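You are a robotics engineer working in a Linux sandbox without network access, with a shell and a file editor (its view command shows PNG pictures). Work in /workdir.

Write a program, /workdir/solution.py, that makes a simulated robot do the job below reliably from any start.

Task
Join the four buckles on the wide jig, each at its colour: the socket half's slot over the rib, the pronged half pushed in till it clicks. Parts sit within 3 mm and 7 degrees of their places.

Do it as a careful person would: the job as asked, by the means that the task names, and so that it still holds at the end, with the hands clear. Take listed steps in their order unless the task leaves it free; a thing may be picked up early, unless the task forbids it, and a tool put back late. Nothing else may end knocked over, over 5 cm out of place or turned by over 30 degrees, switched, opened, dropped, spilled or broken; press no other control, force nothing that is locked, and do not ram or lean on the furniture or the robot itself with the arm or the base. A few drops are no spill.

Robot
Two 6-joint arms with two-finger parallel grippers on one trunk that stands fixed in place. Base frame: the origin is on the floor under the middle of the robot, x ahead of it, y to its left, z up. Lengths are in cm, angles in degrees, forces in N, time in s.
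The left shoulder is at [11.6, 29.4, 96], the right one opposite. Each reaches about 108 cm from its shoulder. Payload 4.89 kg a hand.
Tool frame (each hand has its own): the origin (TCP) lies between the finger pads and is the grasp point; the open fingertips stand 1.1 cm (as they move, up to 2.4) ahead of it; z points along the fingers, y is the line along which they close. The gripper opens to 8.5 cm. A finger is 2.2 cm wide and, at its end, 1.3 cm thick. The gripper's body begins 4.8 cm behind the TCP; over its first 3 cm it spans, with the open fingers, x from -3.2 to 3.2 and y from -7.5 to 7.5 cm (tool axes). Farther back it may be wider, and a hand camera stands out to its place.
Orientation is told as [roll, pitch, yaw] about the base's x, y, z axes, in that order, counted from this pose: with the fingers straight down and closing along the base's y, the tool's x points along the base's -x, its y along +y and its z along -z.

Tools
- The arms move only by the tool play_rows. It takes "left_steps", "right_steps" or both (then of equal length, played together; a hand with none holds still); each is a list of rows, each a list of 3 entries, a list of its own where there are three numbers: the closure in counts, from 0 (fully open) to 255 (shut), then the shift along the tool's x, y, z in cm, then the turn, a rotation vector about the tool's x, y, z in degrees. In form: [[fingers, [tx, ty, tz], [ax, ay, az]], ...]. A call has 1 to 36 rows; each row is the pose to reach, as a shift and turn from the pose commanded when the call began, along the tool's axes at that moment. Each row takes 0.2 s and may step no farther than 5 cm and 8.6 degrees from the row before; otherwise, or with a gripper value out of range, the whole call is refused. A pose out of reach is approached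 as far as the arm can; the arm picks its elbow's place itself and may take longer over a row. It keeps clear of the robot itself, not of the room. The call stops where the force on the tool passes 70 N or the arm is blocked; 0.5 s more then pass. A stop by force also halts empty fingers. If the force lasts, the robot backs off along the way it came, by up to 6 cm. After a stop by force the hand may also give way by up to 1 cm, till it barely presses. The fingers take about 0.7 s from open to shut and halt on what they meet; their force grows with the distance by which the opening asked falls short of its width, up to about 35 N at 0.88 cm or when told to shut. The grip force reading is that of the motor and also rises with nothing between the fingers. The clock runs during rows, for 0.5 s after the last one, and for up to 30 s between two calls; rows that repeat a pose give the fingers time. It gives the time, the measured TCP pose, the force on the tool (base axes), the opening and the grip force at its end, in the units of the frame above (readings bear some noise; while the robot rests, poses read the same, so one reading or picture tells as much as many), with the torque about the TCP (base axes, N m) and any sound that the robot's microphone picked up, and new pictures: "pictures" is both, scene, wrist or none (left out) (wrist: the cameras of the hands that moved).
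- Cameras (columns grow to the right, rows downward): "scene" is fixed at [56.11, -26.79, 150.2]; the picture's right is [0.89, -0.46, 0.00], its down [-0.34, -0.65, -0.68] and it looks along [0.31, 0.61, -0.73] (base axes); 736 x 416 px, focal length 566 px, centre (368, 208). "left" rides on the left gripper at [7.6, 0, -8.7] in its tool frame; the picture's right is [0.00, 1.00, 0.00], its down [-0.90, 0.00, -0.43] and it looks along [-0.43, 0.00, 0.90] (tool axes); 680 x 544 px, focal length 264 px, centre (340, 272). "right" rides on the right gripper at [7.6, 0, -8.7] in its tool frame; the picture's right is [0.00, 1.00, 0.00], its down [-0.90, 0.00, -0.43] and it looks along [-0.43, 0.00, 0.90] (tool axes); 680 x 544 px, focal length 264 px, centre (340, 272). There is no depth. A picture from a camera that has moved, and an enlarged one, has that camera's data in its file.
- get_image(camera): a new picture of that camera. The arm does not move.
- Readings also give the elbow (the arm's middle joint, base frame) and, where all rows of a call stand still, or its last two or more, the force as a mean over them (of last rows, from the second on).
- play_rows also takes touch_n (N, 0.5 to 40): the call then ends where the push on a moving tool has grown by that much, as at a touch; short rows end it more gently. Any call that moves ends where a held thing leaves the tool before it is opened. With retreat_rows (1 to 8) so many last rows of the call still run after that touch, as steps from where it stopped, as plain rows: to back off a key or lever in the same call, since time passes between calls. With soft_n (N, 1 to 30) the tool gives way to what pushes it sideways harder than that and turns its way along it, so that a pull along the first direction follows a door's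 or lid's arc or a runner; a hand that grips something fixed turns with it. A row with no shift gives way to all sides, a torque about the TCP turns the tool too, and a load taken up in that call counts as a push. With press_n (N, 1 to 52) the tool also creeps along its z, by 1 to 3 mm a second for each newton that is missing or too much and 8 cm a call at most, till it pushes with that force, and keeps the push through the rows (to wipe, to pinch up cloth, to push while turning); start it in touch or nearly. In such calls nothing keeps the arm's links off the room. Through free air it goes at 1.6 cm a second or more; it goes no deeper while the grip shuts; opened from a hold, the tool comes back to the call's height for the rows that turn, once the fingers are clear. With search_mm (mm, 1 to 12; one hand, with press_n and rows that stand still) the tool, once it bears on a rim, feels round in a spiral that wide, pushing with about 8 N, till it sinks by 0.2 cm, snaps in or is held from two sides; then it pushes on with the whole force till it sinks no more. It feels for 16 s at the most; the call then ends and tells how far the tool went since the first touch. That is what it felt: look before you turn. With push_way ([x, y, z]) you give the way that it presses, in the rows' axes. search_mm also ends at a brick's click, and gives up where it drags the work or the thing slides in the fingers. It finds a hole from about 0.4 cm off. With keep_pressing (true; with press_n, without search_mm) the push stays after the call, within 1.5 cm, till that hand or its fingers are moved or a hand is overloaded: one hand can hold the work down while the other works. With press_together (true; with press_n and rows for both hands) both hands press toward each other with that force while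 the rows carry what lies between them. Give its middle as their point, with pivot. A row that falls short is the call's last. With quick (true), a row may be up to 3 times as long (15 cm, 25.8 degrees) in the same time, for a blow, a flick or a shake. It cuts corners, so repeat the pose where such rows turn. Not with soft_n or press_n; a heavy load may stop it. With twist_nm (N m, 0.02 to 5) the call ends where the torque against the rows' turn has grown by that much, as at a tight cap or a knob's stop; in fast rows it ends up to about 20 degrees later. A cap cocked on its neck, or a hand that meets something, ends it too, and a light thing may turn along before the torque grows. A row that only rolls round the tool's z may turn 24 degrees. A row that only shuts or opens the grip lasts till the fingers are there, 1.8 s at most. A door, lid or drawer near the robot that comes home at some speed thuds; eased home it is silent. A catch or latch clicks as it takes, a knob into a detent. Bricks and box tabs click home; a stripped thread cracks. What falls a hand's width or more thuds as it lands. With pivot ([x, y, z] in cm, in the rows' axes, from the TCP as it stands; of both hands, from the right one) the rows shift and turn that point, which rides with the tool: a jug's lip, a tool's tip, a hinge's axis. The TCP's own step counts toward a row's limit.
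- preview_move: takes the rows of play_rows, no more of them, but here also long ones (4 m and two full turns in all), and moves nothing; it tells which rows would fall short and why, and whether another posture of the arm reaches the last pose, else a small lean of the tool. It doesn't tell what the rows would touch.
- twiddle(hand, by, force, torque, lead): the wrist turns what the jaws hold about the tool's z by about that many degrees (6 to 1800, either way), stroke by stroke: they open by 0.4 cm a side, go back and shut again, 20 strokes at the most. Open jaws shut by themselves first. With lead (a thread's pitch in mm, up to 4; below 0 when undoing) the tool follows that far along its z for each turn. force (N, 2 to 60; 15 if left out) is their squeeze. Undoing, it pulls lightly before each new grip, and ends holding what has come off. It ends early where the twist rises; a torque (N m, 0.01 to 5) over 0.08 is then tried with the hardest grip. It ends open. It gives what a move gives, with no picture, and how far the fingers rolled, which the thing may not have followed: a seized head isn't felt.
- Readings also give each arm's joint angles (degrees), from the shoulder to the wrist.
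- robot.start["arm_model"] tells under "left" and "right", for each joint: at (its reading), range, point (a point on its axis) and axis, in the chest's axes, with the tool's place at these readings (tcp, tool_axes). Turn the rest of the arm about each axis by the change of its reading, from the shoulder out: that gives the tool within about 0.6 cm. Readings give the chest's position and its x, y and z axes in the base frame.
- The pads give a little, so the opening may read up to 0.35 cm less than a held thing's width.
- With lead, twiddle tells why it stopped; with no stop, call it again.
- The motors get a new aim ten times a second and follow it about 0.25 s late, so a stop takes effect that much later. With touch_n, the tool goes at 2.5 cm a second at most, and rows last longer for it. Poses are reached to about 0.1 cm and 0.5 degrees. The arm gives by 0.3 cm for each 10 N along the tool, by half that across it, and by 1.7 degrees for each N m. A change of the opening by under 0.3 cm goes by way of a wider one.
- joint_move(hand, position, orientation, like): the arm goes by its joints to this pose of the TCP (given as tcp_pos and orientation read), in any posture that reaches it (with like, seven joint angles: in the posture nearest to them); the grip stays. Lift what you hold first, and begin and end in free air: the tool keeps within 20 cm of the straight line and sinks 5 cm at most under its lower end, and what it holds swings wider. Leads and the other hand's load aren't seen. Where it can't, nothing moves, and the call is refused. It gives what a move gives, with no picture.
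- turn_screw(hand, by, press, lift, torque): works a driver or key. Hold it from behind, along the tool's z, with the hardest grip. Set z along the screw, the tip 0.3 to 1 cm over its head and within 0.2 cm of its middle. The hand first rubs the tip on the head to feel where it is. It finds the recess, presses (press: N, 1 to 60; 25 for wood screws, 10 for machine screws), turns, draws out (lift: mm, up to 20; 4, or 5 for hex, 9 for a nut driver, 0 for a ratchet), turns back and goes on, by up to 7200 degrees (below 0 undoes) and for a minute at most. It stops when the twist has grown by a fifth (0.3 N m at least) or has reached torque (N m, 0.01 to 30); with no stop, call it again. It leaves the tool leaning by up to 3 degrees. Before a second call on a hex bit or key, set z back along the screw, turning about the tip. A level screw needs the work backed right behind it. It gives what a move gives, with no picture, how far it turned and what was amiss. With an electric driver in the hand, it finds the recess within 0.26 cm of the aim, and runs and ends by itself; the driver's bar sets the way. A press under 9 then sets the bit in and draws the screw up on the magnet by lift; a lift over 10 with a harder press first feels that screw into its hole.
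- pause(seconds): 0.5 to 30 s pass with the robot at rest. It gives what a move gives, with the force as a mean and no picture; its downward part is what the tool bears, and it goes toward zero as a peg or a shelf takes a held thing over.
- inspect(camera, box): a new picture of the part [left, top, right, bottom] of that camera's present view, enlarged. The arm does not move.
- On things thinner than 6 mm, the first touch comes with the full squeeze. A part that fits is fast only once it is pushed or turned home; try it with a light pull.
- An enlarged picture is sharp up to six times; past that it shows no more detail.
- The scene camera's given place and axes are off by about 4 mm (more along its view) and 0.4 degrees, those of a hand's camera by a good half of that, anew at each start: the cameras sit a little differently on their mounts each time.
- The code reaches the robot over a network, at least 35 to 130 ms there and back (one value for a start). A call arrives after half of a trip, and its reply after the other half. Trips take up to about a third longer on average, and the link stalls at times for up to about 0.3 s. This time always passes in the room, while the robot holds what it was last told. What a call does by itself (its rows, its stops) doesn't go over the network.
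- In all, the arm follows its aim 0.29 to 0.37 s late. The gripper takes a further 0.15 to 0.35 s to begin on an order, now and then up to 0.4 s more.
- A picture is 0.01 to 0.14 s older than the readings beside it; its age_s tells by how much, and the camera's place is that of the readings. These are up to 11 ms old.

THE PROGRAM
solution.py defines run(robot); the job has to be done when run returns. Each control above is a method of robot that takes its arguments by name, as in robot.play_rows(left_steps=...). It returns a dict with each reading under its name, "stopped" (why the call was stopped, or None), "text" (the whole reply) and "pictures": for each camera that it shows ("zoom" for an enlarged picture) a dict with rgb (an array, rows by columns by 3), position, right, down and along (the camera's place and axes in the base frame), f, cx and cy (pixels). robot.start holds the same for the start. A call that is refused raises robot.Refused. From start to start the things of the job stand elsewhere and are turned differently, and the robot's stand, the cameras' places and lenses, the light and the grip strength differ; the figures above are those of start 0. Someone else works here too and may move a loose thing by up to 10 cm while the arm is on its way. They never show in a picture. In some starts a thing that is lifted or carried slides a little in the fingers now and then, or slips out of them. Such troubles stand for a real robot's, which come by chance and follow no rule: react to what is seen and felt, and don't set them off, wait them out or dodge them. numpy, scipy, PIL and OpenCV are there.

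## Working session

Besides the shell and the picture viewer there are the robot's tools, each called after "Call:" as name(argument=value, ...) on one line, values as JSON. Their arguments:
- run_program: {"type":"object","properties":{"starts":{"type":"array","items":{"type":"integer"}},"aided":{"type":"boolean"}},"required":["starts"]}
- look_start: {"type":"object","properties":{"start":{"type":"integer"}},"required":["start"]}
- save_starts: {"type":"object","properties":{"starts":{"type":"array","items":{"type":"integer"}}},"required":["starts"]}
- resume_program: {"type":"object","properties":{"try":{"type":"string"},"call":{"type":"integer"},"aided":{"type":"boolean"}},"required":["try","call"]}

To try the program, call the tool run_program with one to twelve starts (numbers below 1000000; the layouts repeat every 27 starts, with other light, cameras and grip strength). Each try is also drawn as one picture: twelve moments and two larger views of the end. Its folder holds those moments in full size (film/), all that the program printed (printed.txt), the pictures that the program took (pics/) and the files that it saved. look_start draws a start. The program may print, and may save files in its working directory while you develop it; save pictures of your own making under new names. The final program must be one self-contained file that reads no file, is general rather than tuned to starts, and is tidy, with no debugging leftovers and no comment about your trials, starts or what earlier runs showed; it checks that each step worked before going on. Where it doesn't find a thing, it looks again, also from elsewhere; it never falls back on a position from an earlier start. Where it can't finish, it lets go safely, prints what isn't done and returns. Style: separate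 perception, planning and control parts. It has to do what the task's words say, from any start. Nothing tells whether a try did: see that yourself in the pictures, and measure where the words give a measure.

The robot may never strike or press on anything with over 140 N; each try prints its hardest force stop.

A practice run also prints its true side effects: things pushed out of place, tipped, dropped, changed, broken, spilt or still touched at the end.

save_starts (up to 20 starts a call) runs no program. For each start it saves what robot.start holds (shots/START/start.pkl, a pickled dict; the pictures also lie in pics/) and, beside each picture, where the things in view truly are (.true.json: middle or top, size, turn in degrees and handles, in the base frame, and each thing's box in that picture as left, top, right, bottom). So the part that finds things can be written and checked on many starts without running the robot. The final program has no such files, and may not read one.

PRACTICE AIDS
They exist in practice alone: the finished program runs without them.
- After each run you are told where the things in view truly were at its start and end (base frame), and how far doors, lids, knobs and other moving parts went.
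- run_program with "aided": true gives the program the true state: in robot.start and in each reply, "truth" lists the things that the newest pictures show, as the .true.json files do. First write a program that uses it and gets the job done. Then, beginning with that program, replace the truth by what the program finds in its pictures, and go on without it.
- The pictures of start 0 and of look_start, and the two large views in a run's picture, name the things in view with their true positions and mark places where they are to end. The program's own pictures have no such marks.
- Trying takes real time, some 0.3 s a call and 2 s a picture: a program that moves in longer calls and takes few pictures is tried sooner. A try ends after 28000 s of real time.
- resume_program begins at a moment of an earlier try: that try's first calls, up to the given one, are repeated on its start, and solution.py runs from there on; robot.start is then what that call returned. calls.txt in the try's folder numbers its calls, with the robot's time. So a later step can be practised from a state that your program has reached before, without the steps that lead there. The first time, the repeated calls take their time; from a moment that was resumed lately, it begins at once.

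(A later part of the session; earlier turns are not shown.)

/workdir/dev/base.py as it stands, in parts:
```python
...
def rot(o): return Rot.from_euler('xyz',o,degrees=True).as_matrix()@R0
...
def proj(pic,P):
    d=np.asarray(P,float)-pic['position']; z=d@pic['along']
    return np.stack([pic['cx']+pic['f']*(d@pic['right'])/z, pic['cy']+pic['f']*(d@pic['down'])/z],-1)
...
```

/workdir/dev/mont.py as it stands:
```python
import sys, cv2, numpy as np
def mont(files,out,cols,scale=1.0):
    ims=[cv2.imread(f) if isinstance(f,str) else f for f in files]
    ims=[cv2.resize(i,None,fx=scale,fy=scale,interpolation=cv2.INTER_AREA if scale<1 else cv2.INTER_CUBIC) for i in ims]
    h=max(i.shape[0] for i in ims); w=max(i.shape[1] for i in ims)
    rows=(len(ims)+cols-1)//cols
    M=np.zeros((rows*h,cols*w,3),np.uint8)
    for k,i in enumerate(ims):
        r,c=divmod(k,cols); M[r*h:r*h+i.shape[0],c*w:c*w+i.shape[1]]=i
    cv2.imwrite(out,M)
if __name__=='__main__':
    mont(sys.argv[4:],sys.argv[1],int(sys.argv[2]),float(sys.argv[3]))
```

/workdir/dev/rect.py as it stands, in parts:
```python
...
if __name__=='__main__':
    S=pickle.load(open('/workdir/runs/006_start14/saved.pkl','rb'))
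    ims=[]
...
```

View /workdir/dev/m1.png

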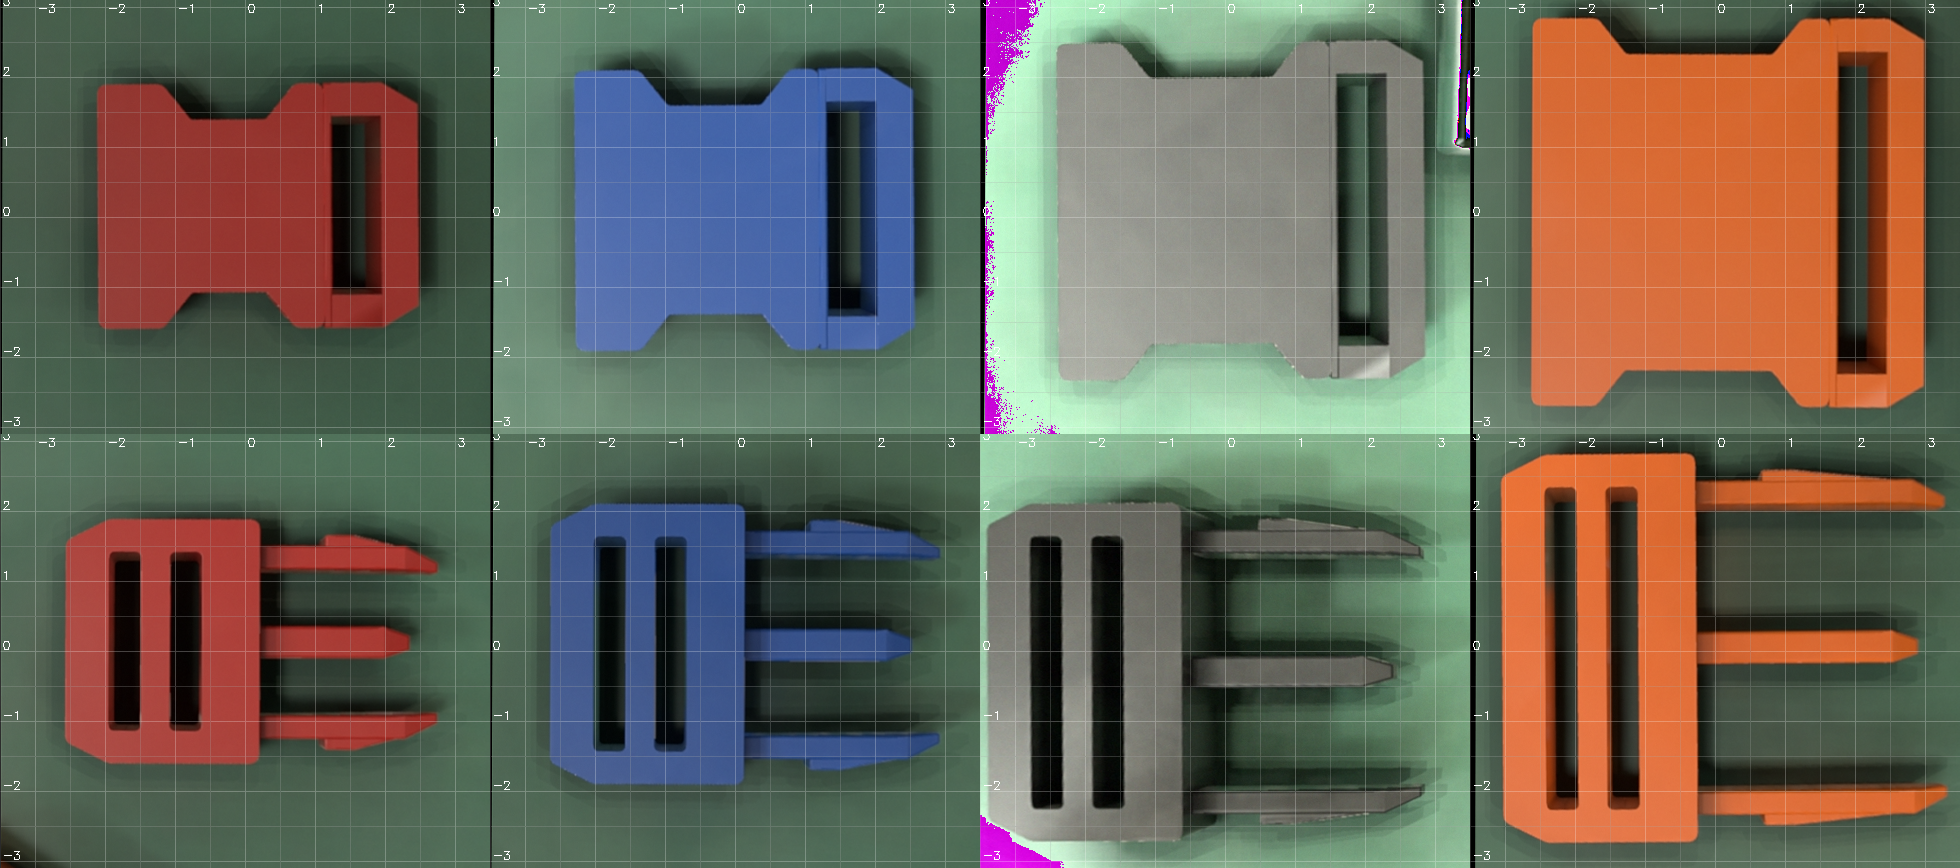

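View /workdir/dev/m2.png

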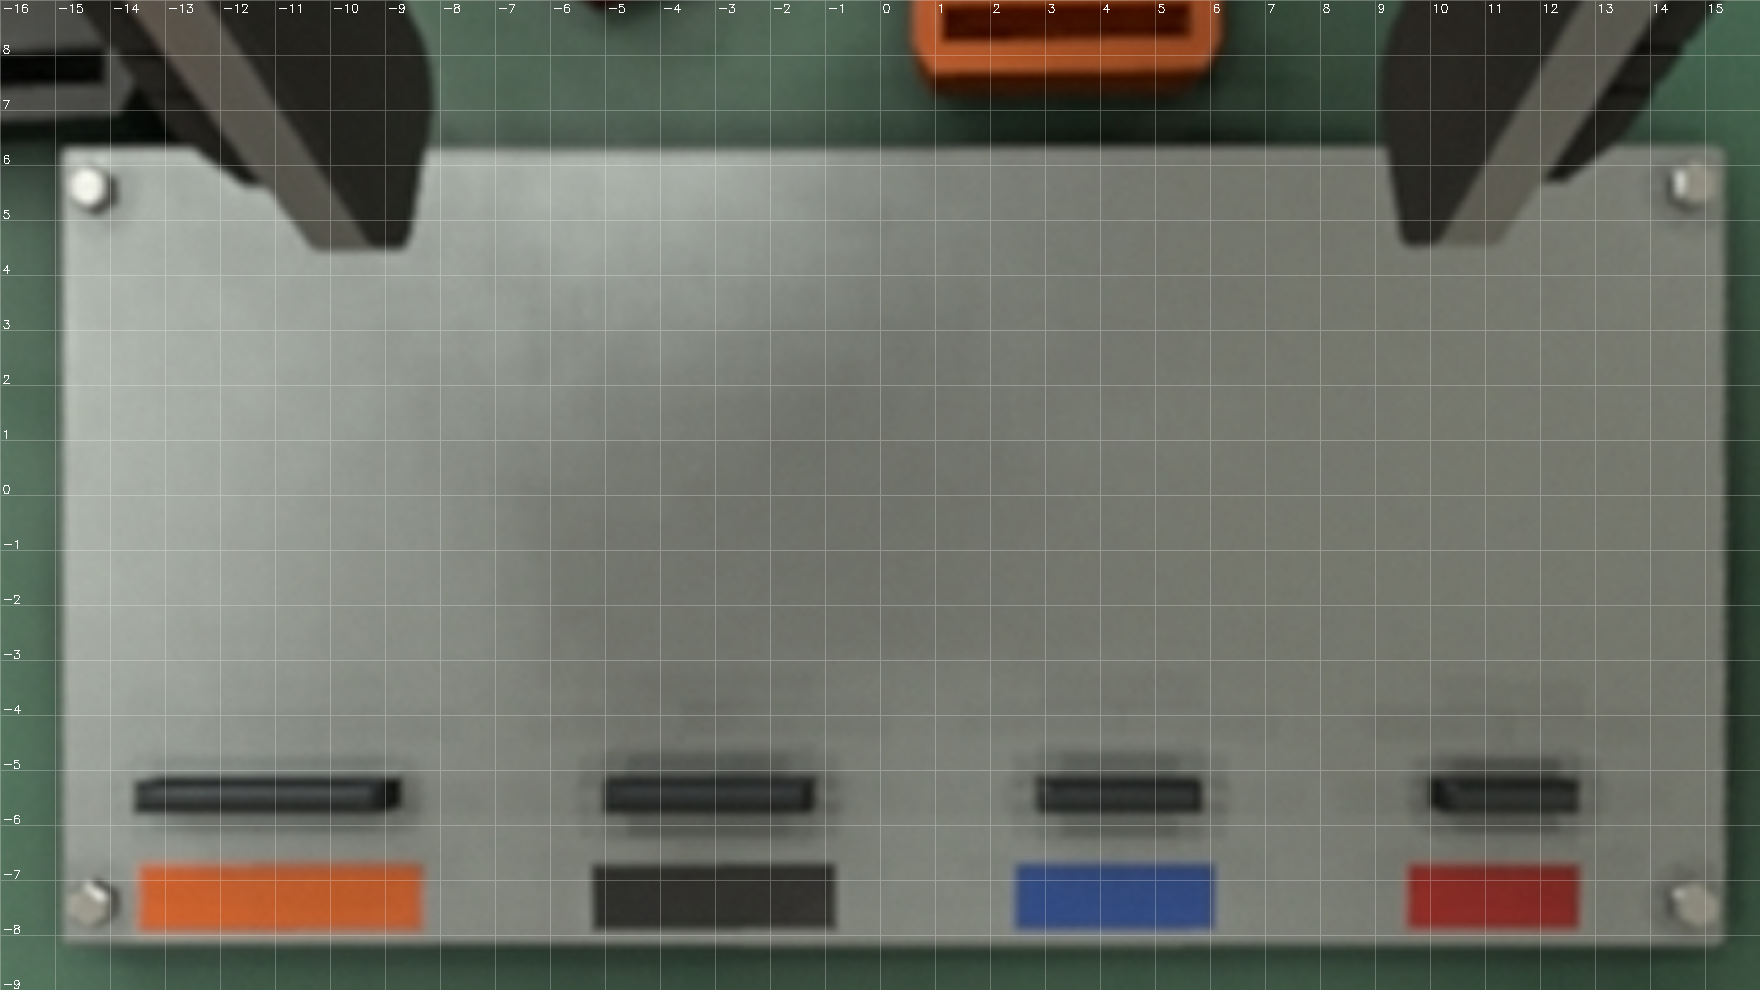

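```bash
cd /workdir; cat > dev/fit.py <<'E'
import sys; sys.path.insert(0,'/workdir/dev')
from base import *
from mont import mont
from scipy.optimize import least_squares
from scipy.ndimage import gaussian_filter1d
WEB={'34':2.5,'39':3.0,'47':3.8,'54':4.5}
def sym(pts): return pts+[(x,-y) for x,y in pts[::-1]]
def loop(pts,z,inward=False):
    return [((*pts[i],z),(*pts[(i+1)%len(pts)],z)) for i in range(len(pts))]
def box(x0,x1,y0,y1,z): return loop([(x0,y0),(x1,y0),(x1,y1),(x0,y1)],z)
def socket(q,k):
    w=WEB[k]; h=w/2+q['side']; m=-(q['cav']+w*q['cavk'])-.35; e=.35+q['bar']; d=q['nd']
    o=sym([(m,-h),(m+q['n1'],-h),(m+q['n2'],-h+d),(-.35-q['n3'],-h+d),(-.35-q['n4'],-h),(e-q['cx'],-h),(e,-h+q['cy'])])
    return loop(o,q['T'])+box(-.35,q['slot']-.35,-w/2-q['sw'],w/2+q['sw'],q['T'])
def prong(q,k):
    w=WEB[k]; h=w/2+q['side']; b=-q['body']; L=q['pl']+w*q['cavk']; z=q['pz']
    o=sym([(b,-h+q['pcy']),(b+q['pcx'],-h),(0,-h)])
    E=loop(o,q['T'])+box(b+q['a1'],b+q['a2'],-w/2,w/2,q['T'])+box(b+q['a3'],b+q['a4'],-w/2,w/2,q['T'])
    for s in(1,-1):
        E+=[((.7,s*q['cw'],z),(L-.9,s*q['cw'],z)),((.7,s*(h-q['pin']),z),(L-.7,s*(h-q['pin']),z))]
    return E
def jig(q,k=None):
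    E=box(q['j0'],q['j1'],-q['jw'],q['jw'],q['jz'])
    for k in WEB:
        y=q['y'+k]; w=WEB[k]/2
        E+=box(q['m0'],q['m1'],y-w-q['mw'],y+w+q['mw'],q['mz'])
    return E
Q=dict(side=.45,cav=2.0,cavk=.5,bar=.5,nd=.5,n1=.9,n2=1.3,n3=.9,n4=.5,cx=.5,cy=.3,slot=.7,sw=0,T=1.2,body=2.7,pl=1.35,pz=.9,pcx=.6,pcy=.3,a1=.6,a2=1.05,a3=1.45,a4=1.9,cw=.2,pin=.7,
 j0=-11.6,j1=2.7,jw=14.9,jz=1.0,mz=1.0,m0=1.25,m1=2.45,mw=.3,y34=10.8,y39=3.95,y47=-3.25,y54=-11.0,k1=0.,off=.5,fs=1.)
def samples(E,counts=None):
    E=np.array(E,float); 
    if counts is None: counts=np.maximum(1,(np.linalg.norm(E[:,1]-E[:,0],axis=1)/.25).astype(int).clip(0,30))
    idx=np.repeat(np.arange(len(E)),counts); t=np.concatenate([np.linspace(.15,.85,c) if c>1 else [.5] for c in counts])
    return E[idx,0]+(E[idx,1]-E[idx,0])*t[:,None],(E[:,1]-E[:,0])[idx],counts
def campose(pic,cal):
    C=np.stack([pic['right'],pic['down'],pic['along']],1)
    U,_,V=np.linalg.svd(C); C=U@V
    return pic['position']+C@cal[:3],C@Rot.from_rotvec(cal[3:6],degrees=True).as_matrix()
def project(pic,cal,q,P):
    p,C=campose(pic,cal); d=(P-p)@C; n=d[:,:2]/d[:,2:]
    n=n*(1+q['k1']*(n**2).sum(1,keepdims=True))*q['fs']
    return n*pic['f']+[pic['cx']-q['off'],pic['cy']-q['off']]
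def place(P,pose):
    return P@Rot.from_euler('z',pose[3],degrees=True).as_matrix().T+pose[:3]
def measure(img,u,n,R):
    s=np.arange(-R-2,R+2.01,.5); t=np.stack([-n[:,1],n[:,0]],1)
    prof=0
    for k in(-2,-1,0,1,2):
        g=(u[:,None]+k*t[:,None]+s[None,:,None]*n[:,None]).astype(np.float32)
        prof=prof+cv2.remap(img,g[...,0],g[...,1],cv2.INTER_LINEAR,borderMode=cv2.BORDER_REPLICATE)/5
    G=np.linalg.norm(gaussian_filter1d(prof,1.5,axis=1,order=1),axis=2)
    Wt=G*np.exp(-.5*(s/R)**2); i=Wt[:,4:-4].argmax(1)+4; r=np.arange(len(u))
    a,b,c=G[r,i-1],G[r,i],G[r,i+1]
    ok=(b>=a)&(b>=c)&(b>1)&(u[:,0]>3)&(u[:,1]>3)&(u[:,0]<img.shape[1]-4)&(u[:,1]<img.shape[0]-4)
    return s[i]+.25*(a-c)/np.minimum(a-2*b+c,-1e-6),ok
def bundle(views,poses,free,Q,cal):
    names=list(poses)
    def unpack(x):
        q=dict(Q); q.update(zip(free,x[6:6+len(free)])); ps=x[6+len(free):].reshape(-1,3)
        return x[:6],q,{n:np.array([p[0],p[1],74.,p[2]]) for n,p in zip(names,ps)}
    x=np.r_[cal,[Q[f] for f in free],np.concatenate([poses[n] for n in names])]
    def model(n,q): return {'s':socket,'p':prong,'j':jig}[n[0]](q,n[1:])
    cnt={n:samples(model(n,Q))[2] for n in names}
    for Rcm in(.3,.2,.1,.06,.05):
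        cal,q,ps=unpack(x); obs=[]
        for nm,pic,n in views:
            P,T,_=samples(model(n,q),cnt[n]); u=project(pic,cal,q,place(P,ps[n])); t=project(pic,cal,q,place(P+T*.01,ps[n]))-u
            t/=np.linalg.norm(t,axis=1,keepdims=True); nn=np.stack([-t[:,1],t[:,0]],1)
            sc=pic['f']/np.linalg.norm(place(P,ps[n]).mean(0)-pic['position'])
            d,ok=measure(pic['rgb'].astype(np.float32),u,nn,max(2,round(Rcm*sc*(2 if n[0]=='j' else 1))))
            obs.append((pic,n,ok,(u+nn*d[:,None])[ok],nn[ok]))
        def res(x,split=False):
            cal,q,ps=unpack(x); M={n:place(samples(model(n,q),cnt[n])[0],ps[n]) for n in names}
            r=[((project(pic,cal,q,M[n][ok])-m)*nn).sum(1) for pic,n,ok,m,nn in obs]
            return r if split else np.concatenate(r)
        x=least_squares(res,x,loss='cauchy',f_scale=max(.5,Rcm*8),max_nfev=12,x_scale='jac').x
    cal,q,ps=unpack(x)
    print('cal',cal.round(3)); print({f:round(float(q[f]),3) for f in free}); print({n:p.round(2).tolist() for n,p in ps.items()})
    print(' '.join(f'{v[0]}:{np.median(np.abs(r)):.2f}' for v,r in zip(views,res(x,True))))
    ims={}
    for (nm,pic,n) in views:
        im=pic['rgb'][...,::-1].copy()
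        for u in project(pic,cal,q,place(samples(model(n,q),cnt[n])[0],ps[n])): cv2.circle(im,(int(u[0]*8),int(u[1]*8)),10,(0,255,255),-1,cv2.LINE_AA,3)
        ims[nm]=im
    return cal,q,ps,ims
if __name__=='__main__':
    S=pickle.load(open('/workdir/runs/006_start14/saved.pkl','rb'))
    views=[];poses={}
    for nm,pic in S.items():
        if 'part' in pic:
            n=nm[:3]; t=pic['part']; a=np.radians(t['yaw']+90); L=t['size'][2]
            o=L/2-.85 if n[0]=='s' else 2.7-L/2
            poses[n]=[t['centre'][0]+o*np.cos(a),t['centre'][1]+o*np.sin(a),t['yaw']+90]; views.append((nm,pic,n))
        elif nm[:3] in('rib','jig'): views.append((nm,pic,'j'))
    c=np.sqrt(.5); poses['j']=[c*(95.35+27.2),c*(27.2-95.35),-45]
    free=[k for k in Q if k not in('m0','T','k1','fs','off','pl')]
    cal,q,ps,ims=bundle(views,poses,free,Q,np.array([0,0,.2,0,0,0]))
    poses={n:p[[0,1,3]] for n,p in ps.items()}
    cal,q,ps,ims=bundle(views,poses,free+['T','k1','fs','off'],q,cal)
    pickle.dump((cal,q,ps),open('/workdir/dev/fit14.pkl','wb'))
    mont([ims[k] for k in ['s34_1','s47_2','p47_1','p54_2','jig0','jig2','rib0_1','rib3_2']],'/workdir/dev/m1.png',4,.7)
E
time python3 dev/fit.py
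```

```text
cal [-0.077  0.038  0.37   0.439  0.09  -0.436]
{'side': 0.45, 'cav': 1.77, 'cavk': 0.538, 'bar': 0.295, 'nd': 0.494, 'n1': 0.934, 'n2': 1.083, 'n3': 0.249, 'n4': 0.418, 'cx': 13.522, 'cy': -0.003, 'slot': 0.823, 'sw': -0.006, 'body': 2.732, 'pz': 0.937, 'pcx': 0.816, 'pcy': 0.248, 'a1': 0.754, 'a2': 1.162, 'a3': 1.6, 'a4': 1.913, 'cw': 0.222, 'pin': 0.65, 'j0': -11.463, 'j1': 2.644, 'jw': 14.704, 'jz': 1.275, 'mz': 0.772, 'm1': 2.438, 'mw': 0.316, 'y34': 10.708, 'y39': 3.876, 'y47': -3.299, 'y54': -11.083}
{'s34': [72.55, -40.19, 74.0, -20.17], 's39': [84.24, -27.8, 74.0, -31.09], 's47': [66.65, -50.23, 74.0, -41.98], 's54': [79.49, -36.18, 74.0, -43.73], 'p34': [70.91, -26.9, 74.0, -16.96], 'p39': [56.72, -40.62, 74.0, -33.81], 'p47': [90.72, -21.46, 74.0, -30.21], 'p54': [65.14, -31.84, 74.0, -51.23], 'j': [86.86, -48.19, 74.0, -44.95]}
s34_0:0.29 s34_1:1.07 s34_2:0.47 s34_3:0.12 s39_0:0.26 s39_1:2.29 s39_2:0.52 s39_3:0.43 s47_0:0.43 s47_1:0.50 s47_2:0.45 s47_3:0.18 s54_0:0.25 s54_1:0.21 s54_2:0.14 s54_3:0.92 p34_0:0.59 p34_1:0.42 p34_2:0.45 p34_3:0.17 p39_0:0.40 p39_1:1.72 p39_2:0.17 p39_3:0.33 p47_1:0.54 p47_2:0.23 p47_3:0.24 p54_0:0.27 p54_1:0.36 p54_2:0.37 p54_3:1.55 rib0_0:0.49 rib1_0:1.19 rib2_0:3.49 rib3_0:1.94 rib3_1:1.18 rib2_1:1.34 rib1_1:1.76 rib0_1:0.95 rib0_2:1.34 rib1_2:2.76 rib2_2:0.74 rib3_2:2.32 jig0:0.36 jig1:0.69 jig2:0.97 jig3:0.56
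cal [-0.053 -0.097  0.166  0.363 -0.147  0.06 ]
{'side': 0.5, 'cav': 1.954, 'cavk': 0.555, 'bar': 0.022, 'nd': 0.507, 'n1': 1.077, 'n2': 0.874, 'n3': 0.501, 'n4': 0.598, 'cx': 3.885, 'cy': 0.043, 'slot': 0.722, 'sw': 0.021, 'body': 2.789, 'pz': 0.658, 'pcx': 0.597, 'pcy': 0.08, 'a1': 0.628, 'a2': 1.08, 'a3': 1.5, 'a4': 1.957, 'cw': 0.225, 'pin': 0.684, 'j0': -11.461, 'j1': 2.656, 'jw': 14.681, 'jz': 1.07, 'mz': 0.516, 'm1': 2.48, 'mw': 0.327, 'y34': 10.668, 'y39': 3.83, 'y47': -3.36, 'y54': -11.135, 'T': 0.781, 'k1': -0.003, 'fs': 1.023, 'off': 0.875}
{'s34': [72.82, -40.28, 74.0, -20.7], 's39': [84.35, -27.83, 74.0, -31.61], 's47': [66.87, -50.4, 74.0, -42.5], 's54': [79.73, -36.38, 74.0, -44.37], 'p34': [71.03, -26.91, 74.0, -17.45], 'p39': [56.81, -40.65, 74.0, -34.43], 'p47': [90.82, -21.54, 74.0, -30.85], 'p54': [65.23, -31.91, 74.0, -51.72], 'j': [86.95, -48.19, 74.0, -45.0]}
s34_0:0.19 s34_1:0.72 s34_2:2.06 s34_3:0.11 s39_0:0.57 s39_1:0.55 s39_2:0.26 s39_3:0.30 s47_0:0.17 s47_1:0.91 s47_2:0.88 s47_3:0.44 s54_0:1.51 s54_1:0.84 s54_2:0.27 s54_3:0.52 p34_0:0.20 p34_1:0.12 p34_2:0.60 p34_3:1.41 p39_0:0.47 p39_1:0.13 p39_2:0.75 p39_3:0.32 p47_1:0.15 p47_2:1.10 p47_3:0.21 p54_0:0.18 p54_1:0.15 p54_2:0.42 p54_3:0.53 rib0_0:0.14 rib1_0:0.72 rib2_0:3.59 rib3_0:0.70 rib3_1:0.40 rib2_1:0.29 rib1_1:0.34 rib0_1:0.33 rib0_2:0.81 rib1_2:1.83 rib2_2:1.33 rib3_2:0.40 jig0:0.38 jig1:0.44 jig2:0.39 jig3:0.38Traceback (most recent call last):
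  File "/workdir/dev/fit.py", line 99, in <module>
    cal,q,ps,ims=bundle(views,poses,free+['T','k1','fs','off'],q,cal)
                 ~~~~~~^^^^^^^^^^^^^^^^^^^^^^^^^^^^^^^^^^^^^^^^^^^^^^
  File "/workdir/dev/fit.py", line 83, in bundle
    for u in project(pic,cal,q,place(samples(model(n,q),cnt[n])[0],ps[n])): cv2.circle(im,(int(u[0]*8),int(u[1]*8)),10,(0,255,255),-1,cv2.LINE_AA,3)
                                                                            ~~~~~~~~~~^^^^^^^^^^^^^^^^^^^^^^^^^^^^^^^^^^^^^^^^^^^^^^^^^^^^^^^^^^^^^^
cv2.error: OpenCV(4.12.0) :-1: error: (-5:Bad argument) in function 'circle'
> Overload resolution failed:
>  - Can't parse 'center'. Sequence item with index 0 has a wrong type
>  - Can't parse 'center'. Sequence item with index 0 has a wrong type


real	1m10.481s
user	1m14.119s
sys	0m0.780s
```

View /workdir/dev/m1.png

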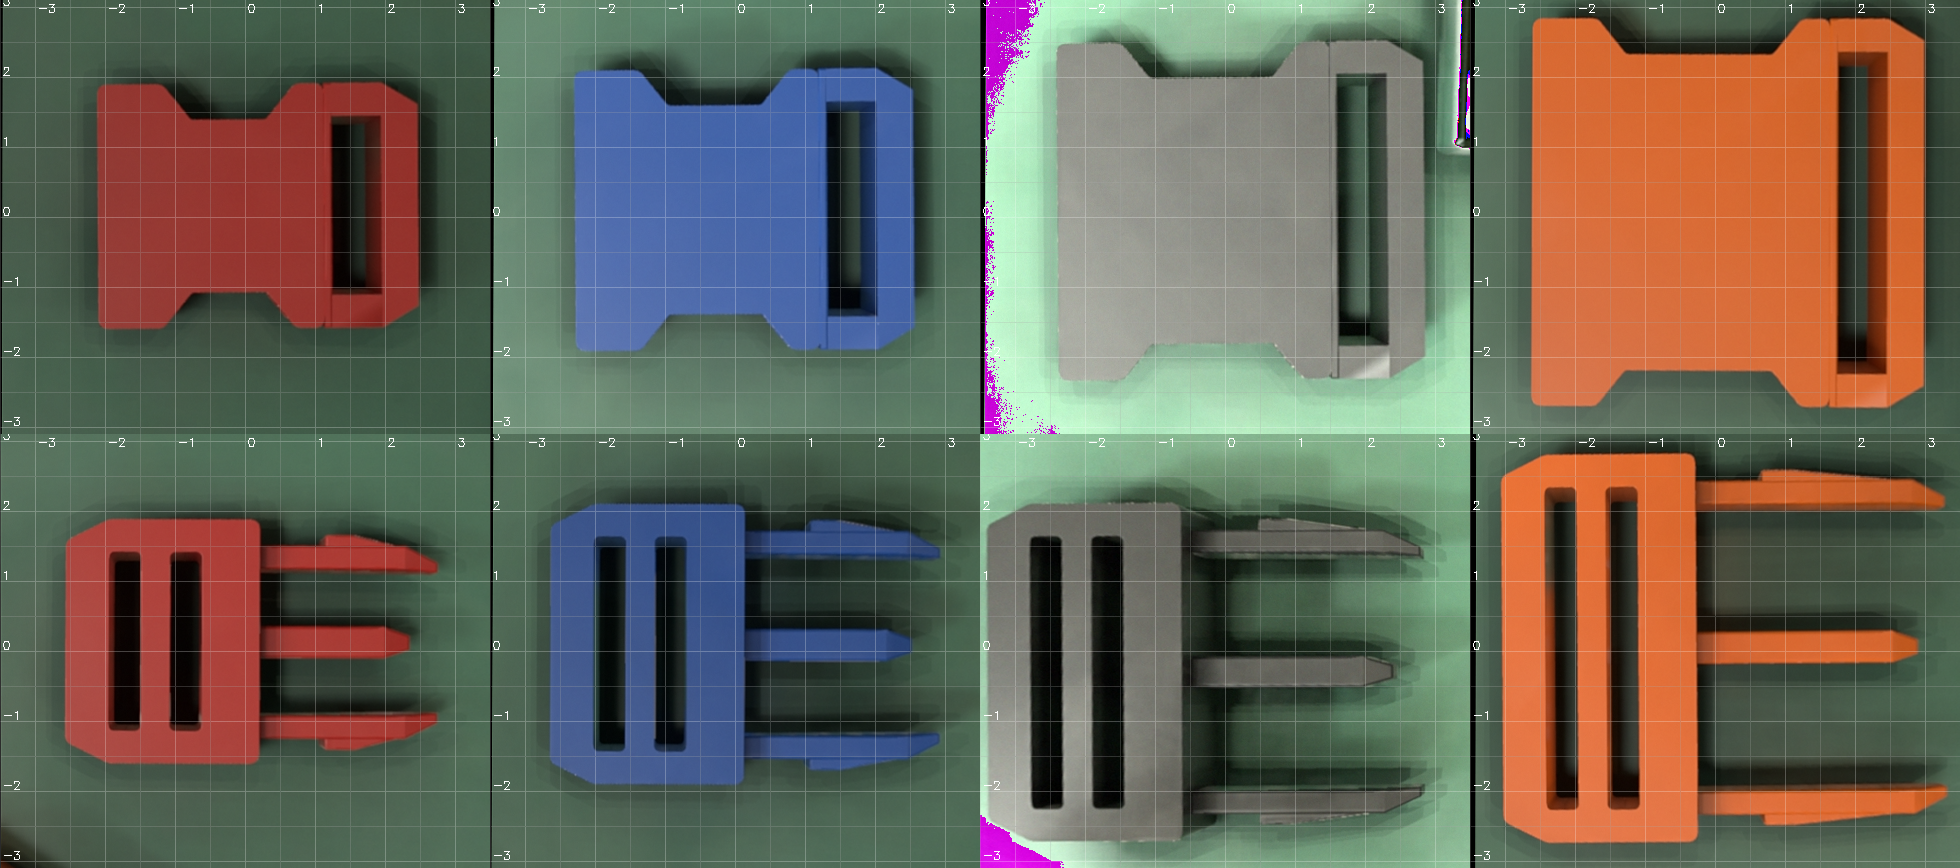

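```bash
cd /workdir; python3 - <<'E'
s=open('dev/fit.py').read()
s=s.replace("def bundle(views,poses,free,Q,cal):","def bundle(views,poses,free,Q,cal,radii=(.3,.2,.1,.06,.05)):")
s=s.replace("for Rcm in(.3,.2,.1,.06,.05):","x0=x.copy()\n    for Rcm in radii:")
s=s.replace("return r if split else np.concatenate(r)","return r if split else np.concatenate(r+[(x-x0)[6:6+len(free)]*3]*4)")
s=s.replace("for u in project(pic,cal,q,place(samples(model(n,q),cnt[n])[0],ps[n])):","for u in project(pic,cal,q,place(samples(model(n,q),cnt[n])[0],ps[n])).clip(-99,999):")
s=s[:s.index("    free=[k for k in Q")]+'''    Q.update(j0=-11.46,j1=2.65,jw=14.7,jz=.9,mz=.9,y34=10.7,y39=3.87,y47=-3.3,y54=-11.08,m1=2.44)
    cal,q,ps,ims=bundle(views,poses,['mz'],Q,np.array([0,0,.3,0,0,0]),(.4,.3,.2,.2,.1))
    poses={n:p[[0,1,3]] for n,p in ps.items()}
    free=[k for k in Q if k not in('m0','T','k1','fs','off','pl')]
    cal,q,ps,ims=bundle(views,poses,free,q,cal,(.1,.08,.06))
    pickle.dump((cal,q,ps),open('/workdir/dev/fit14.pkl','wb'))
    mont([ims[k] for k in ['s34_1','s47_2','p47_1','p54_2','jig0','jig2','rib0_1','rib3_2']],'/workdir/dev/m1.png',4,.7)
    poses={n:p[[0,1,3]] for n,p in ps.items()}
    cal,q,ps,ims=bundle(views,poses,free+['T','k1','fs','off'],q,cal,(.06,.05))
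'''
open('dev/fit.py','w').write(s)
E
time python3 dev/fit.py
```

```text
cal [-0.256 -0.263  0.266  0.082  0.195  0.19 ]
{'mz': 1.039}
{'s34': [72.57, -40.32, 74.0, -20.77], 's39': [84.08, -27.83, 74.0, -31.71], 's47': [66.61, -50.35, 74.0, -42.6], 's54': [79.46, -36.3, 74.0, -44.28], 'p34': [71.24, -27.11, 74.0, -17.06], 'p39': [56.6, -40.67, 74.0, -34.45], 'p47': [90.97, -21.74, 74.0, -30.8], 'p54': [65.01, -31.85, 74.0, -51.75], 'j': [87.08, -48.2, 74.0, -45.01]}
s34_0:0.30 s34_1:0.68 s34_2:0.40 s34_3:0.62 s39_0:0.57 s39_1:0.51 s39_2:0.87 s39_3:0.52 s47_0:0.31 s47_1:0.49 s47_2:0.46 s47_3:0.60 s54_0:0.24 s54_1:0.71 s54_2:0.30 s54_3:0.52 p34_0:0.68 p34_1:0.60 p34_2:1.03 p34_3:1.06 p39_0:0.52 p39_1:0.59 p39_2:0.61 p39_3:0.25 p47_1:1.86 p47_2:0.91 p47_3:0.61 p54_0:0.40 p54_1:0.64 p54_2:0.42 p54_3:0.45 rib0_0:0.84 rib1_0:0.53 rib2_0:5.75 rib3_0:1.64 rib3_1:1.05 rib2_1:0.46 rib1_1:0.43 rib0_1:0.87 rib0_2:0.50 rib1_2:1.19 rib2_2:0.73 rib3_2:0.81 jig0:0.23 jig1:0.32 jig2:0.38 jig3:0.29
cal [-0.256 -0.267  0.262  0.068  0.199  0.16 ]
{'side': 0.452, 'cav': 1.996, 'cavk': 0.499, 'bar': 0.509, 'nd': 0.501, 'n1': 0.904, 'n2': 1.305, 'n3': 0.904, 'n4': 0.499, 'cx': 0.496, 'cy': 0.298, 'slot': 0.697, 'sw': -0.01, 'body': 2.706, 'pz': 0.901, 'pcx': 0.599, 'pcy': 0.303, 'a1': 0.609, 'a2': 1.045, 'a3': 1.463, 'a4': 1.897, 'cw': 0.225, 'pin': 0.65, 'j0': -11.626, 'j1': 2.73, 'jw': 14.958, 'jz': 0.973, 'mz': 1.037, 'm1': 2.442, 'mw': 0.299, 'y34': 10.773, 'y39': 3.975, 'y47': -3.218, 'y54': -11.005}
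{'s34': [72.57, -40.32, 74.0, -20.74], 's39': [84.08, -27.82, 74.0, -31.66], 's47': [66.61, -50.35, 74.0, -42.6], 's54': [79.45, -36.3, 74.0, -44.29], 'p34': [71.23, -27.11, 74.0, -17.4], 'p39': [56.6, -40.66, 74.0, -34.21], 'p47': [90.98, -21.73, 74.0, -30.51], 'p54': [65.02, -31.85, 74.0, -51.66], 'j': [87.02, -48.25, 74.0, -44.99]}
s34_0:0.26 s34_1:0.69 s34_2:0.19 s34_3:0.13 s39_0:0.75 s39_1:0.32 s39_2:0.56 s39_3:0.13 s47_0:0.18 s47_1:0.39 s47_2:0.34 s47_3:0.59 s54_0:0.37 s54_1:0.62 s54_2:0.18 s54_3:0.32 p34_0:0.62 p34_1:0.33 p34_2:0.85 p34_3:0.68 p39_0:0.37 p39_1:0.51 p39_2:0.43 p39_3:0.18 p47_1:0.69 p47_2:0.57 p47_3:0.59 p54_0:0.16 p54_1:0.33 p54_2:0.46 p54_3:0.27 rib0_0:0.41 rib1_0:0.09 rib2_0:1.06 rib3_0:0.60 rib3_1:0.29 rib2_1:0.28 rib1_1:0.26 rib0_1:1.13 rib0_2:0.43 rib1_2:0.97 rib2_2:1.17 rib3_2:0.22 jig0:0.19 jig1:0.21 jig2:0.13 jig3:0.28
cal [-0.252 -0.233  0.211  0.15   0.18   0.138]
{'side': 0.453, 'cav': 1.996, 'cavk': 0.5, 'bar': 0.511, 'nd': 0.5, 'n1': 0.903, 'n2': 1.305, 'n3': 0.905, 'n4': 0.502, 'cx': 0.496, 'cy': 0.297, 'slot': 0.698, 'sw': -0.007, 'body': 2.706, 'pz': 0.931, 'pcx': 0.598, 'pcy': 0.303, 'a1': 0.604, 'a2': 1.044, 'a3': 1.462, 'a4': 1.896, 'cw': 0.225, 'pin': 0.647, 'j0': -11.63, 'j1': 2.737, 'jw': 14.952, 'jz': 0.992, 'mz': 1.062, 'm1': 2.445, 'mw': 0.3, 'y34': 10.771, 'y39': 3.974, 'y47': -3.221, 'y54': -11.006, 'T': 1.233, 'k1': 0.003, 'fs': 1.0, 'off': 0.618}
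{'s34': [72.57, -40.32, 74.0, -20.73], 's39': [84.08, -27.82, 74.0, -31.65], 's47': [66.61, -50.35, 74.0, -42.58], 's54': [79.45, -36.3, 74.0, -44.26], 'p34': [71.23, -27.11, 74.0, -17.31], 'p39': [56.6, -40.66, 74.0, -34.18], 'p47': [90.97, -21.73, 74.0, -30.52], 'p54': [65.02, -31.85, 74.0, -51.65], 'j': [87.02, -48.25, 74.0, -45.01]}
s34_0:0.23 s34_1:0.91 s34_2:0.16 s34_3:0.12 s39_0:0.56 s39_1:0.18 s39_2:0.60 s39_3:0.13 s47_0:0.16 s47_1:0.15 s47_2:0.37 s47_3:0.48 s54_0:0.32 s54_1:0.39 s54_2:0.15 s54_3:0.38 p34_0:0.30 p34_1:0.53 p34_2:0.71 p34_3:0.67 p39_0:0.28 p39_1:0.62 p39_2:0.41 p39_3:0.15 p47_1:0.59 p47_2:0.52 p47_3:0.48 p54_0:0.14 p54_1:0.26 p54_2:0.48 p54_3:0.38 rib0_0:0.51 rib1_0:0.11 rib2_0:1.19 rib3_0:0.68 rib3_1:0.35 rib2_1:0.34 rib1_1:0.65 rib0_1:0.31 rib0_2:0.16 rib1_2:1.59 rib2_2:0.26 rib3_2:1.45 jig0:0.19 jig1:0.21 jig2:0.16 jig3:0.34
real	0m57.890s
user	1m3.652s
sys	0m0.542s
```

View /workdir/dev/m1.png

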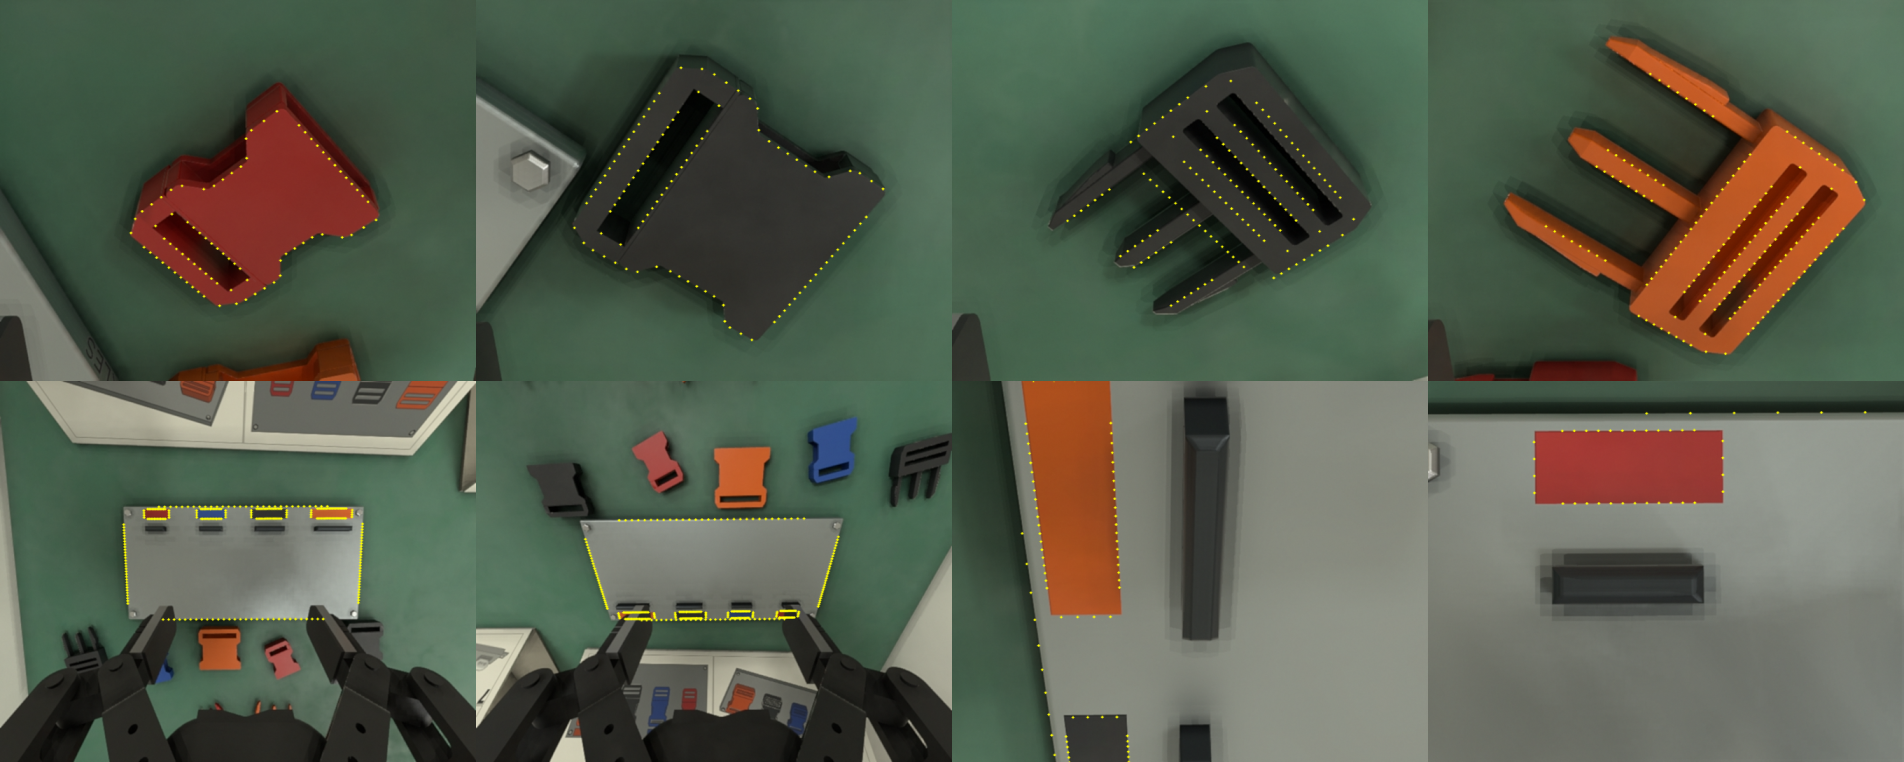

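```bash
cd /workdir; cat > dev/r2.py <<'E'
from fit import *
cal,q,ps=pickle.load(open('fit14.pkl','rb')); S=pickle.load(open('/workdir/runs/006_start14/saved.pkl','rb'))
def plane(pic,O,X,Y,hw,hh,s,grid,gain=1,lab=(0,0)):
    xs=np.arange(-hw*s,hw*s)/s; ys=-np.arange(-hh*s,hh*s)/s
    P=O+xs[None,:,None]*X+ys[:,None,None]*Y
    u=project(pic,cal,q,P.reshape(-1,3)).reshape(len(ys),len(xs),2).astype(np.float32)
    im=cv2.remap(np.ascontiguousarray(pic['rgb'][...,::-1]),u[...,0],u[...,1],cv2.INTER_CUBIC)
    im=(255*(im/255.)**(1/gain)).astype(np.uint8); o=im.copy()
    for k in range(-200,200):
        g=k*grid; col=(0,255,255) if k%5==0 else (200,200,200)
        cv2.line(o,(int((g+hw)*s),0),(int((g+hw)*s),5000),col,1); cv2.line(o,(0,int((hh-g)*s)),(5000,int((hh-g)*s)),col,1)
    im=cv2.addWeighted(im,.8,o,.2,0)
    for k in range(-200,200,5):
        g=k*grid; cv2.putText(im,f'{g+lab[0]:.1f}',(int((g+hw)*s)+2,12),0,.4,(0,255,255)); cv2.putText(im,f'{g+lab[1]:.1f}',(2,int((hh-g)*s)-2),0,.4,(0,255,255))
    return im
def fr(n):
    R=Rot.from_euler('z',ps[n][3],degrees=True).as_matrix(); return ps[n][:3],R[:,0],R[:,1],R[:,2]
O,X,Y,Z=fr('j'); ims=[]
ims.append(plane(S['rib3_2'],O+10.773*Y+Z,Y,X,1.6,1.2,200,.1,1.8))
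ims.append(plane(S['rib3_2'],O+10.773*Y+1.8*Z,Y,X,1.6,1.2,200,.1,1.8))
ims.append(plane(S['rib3_1'],O+(10.773-1.2)*Y+1.5*Z,X,Z,1.6,1.2,200,.1,1.8,(0,1.5)))
ims.append(plane(S['rib3_0'],O+(10.773)*Y+1.5*Z-.29*X,Y,Z,1.6,1.2,200,.1,1.8,(0,1.5)))
O,X,Y,Z=fr('s34')
ims.append(plane(S['s34_1'],O-3.6*X+.5*Z+.5*Y,Y,Z,1.6,1.2,200,.1,1.8,(.5,.5)))
O,X,Y,Z=fr('p54')
ims.append(plane(S['p54_0'],O+2.*X+.8*Z+2*Y,X,Y,2.,1.2,160,.1,1.3,(2,2)))
ims.append(plane(S['p54_2'],O+2.*X+.5*Z+.225*Y,X,Z,2,1.2,160,.1,1.3,(2,.5)))
ims.append(plane(S['p54_2'],O+2.*X+.5*Z+2.35*Y,X,Z,2,1.2,160,.1,1.3,(2,.5)))
pic=S['grip120']; R=rot(pic['ori']); p=np.array(pic['tcp'])
ims.append(plane(pic,p+1.1*R[:,0]+2*R[:,1],R[:,1],R[:,2],4,3,80,.2,1.8,(2,0)))
mont(ims,'m1.png',3)
E
cd dev; python3 r2.py
```

```text
(no output)
```

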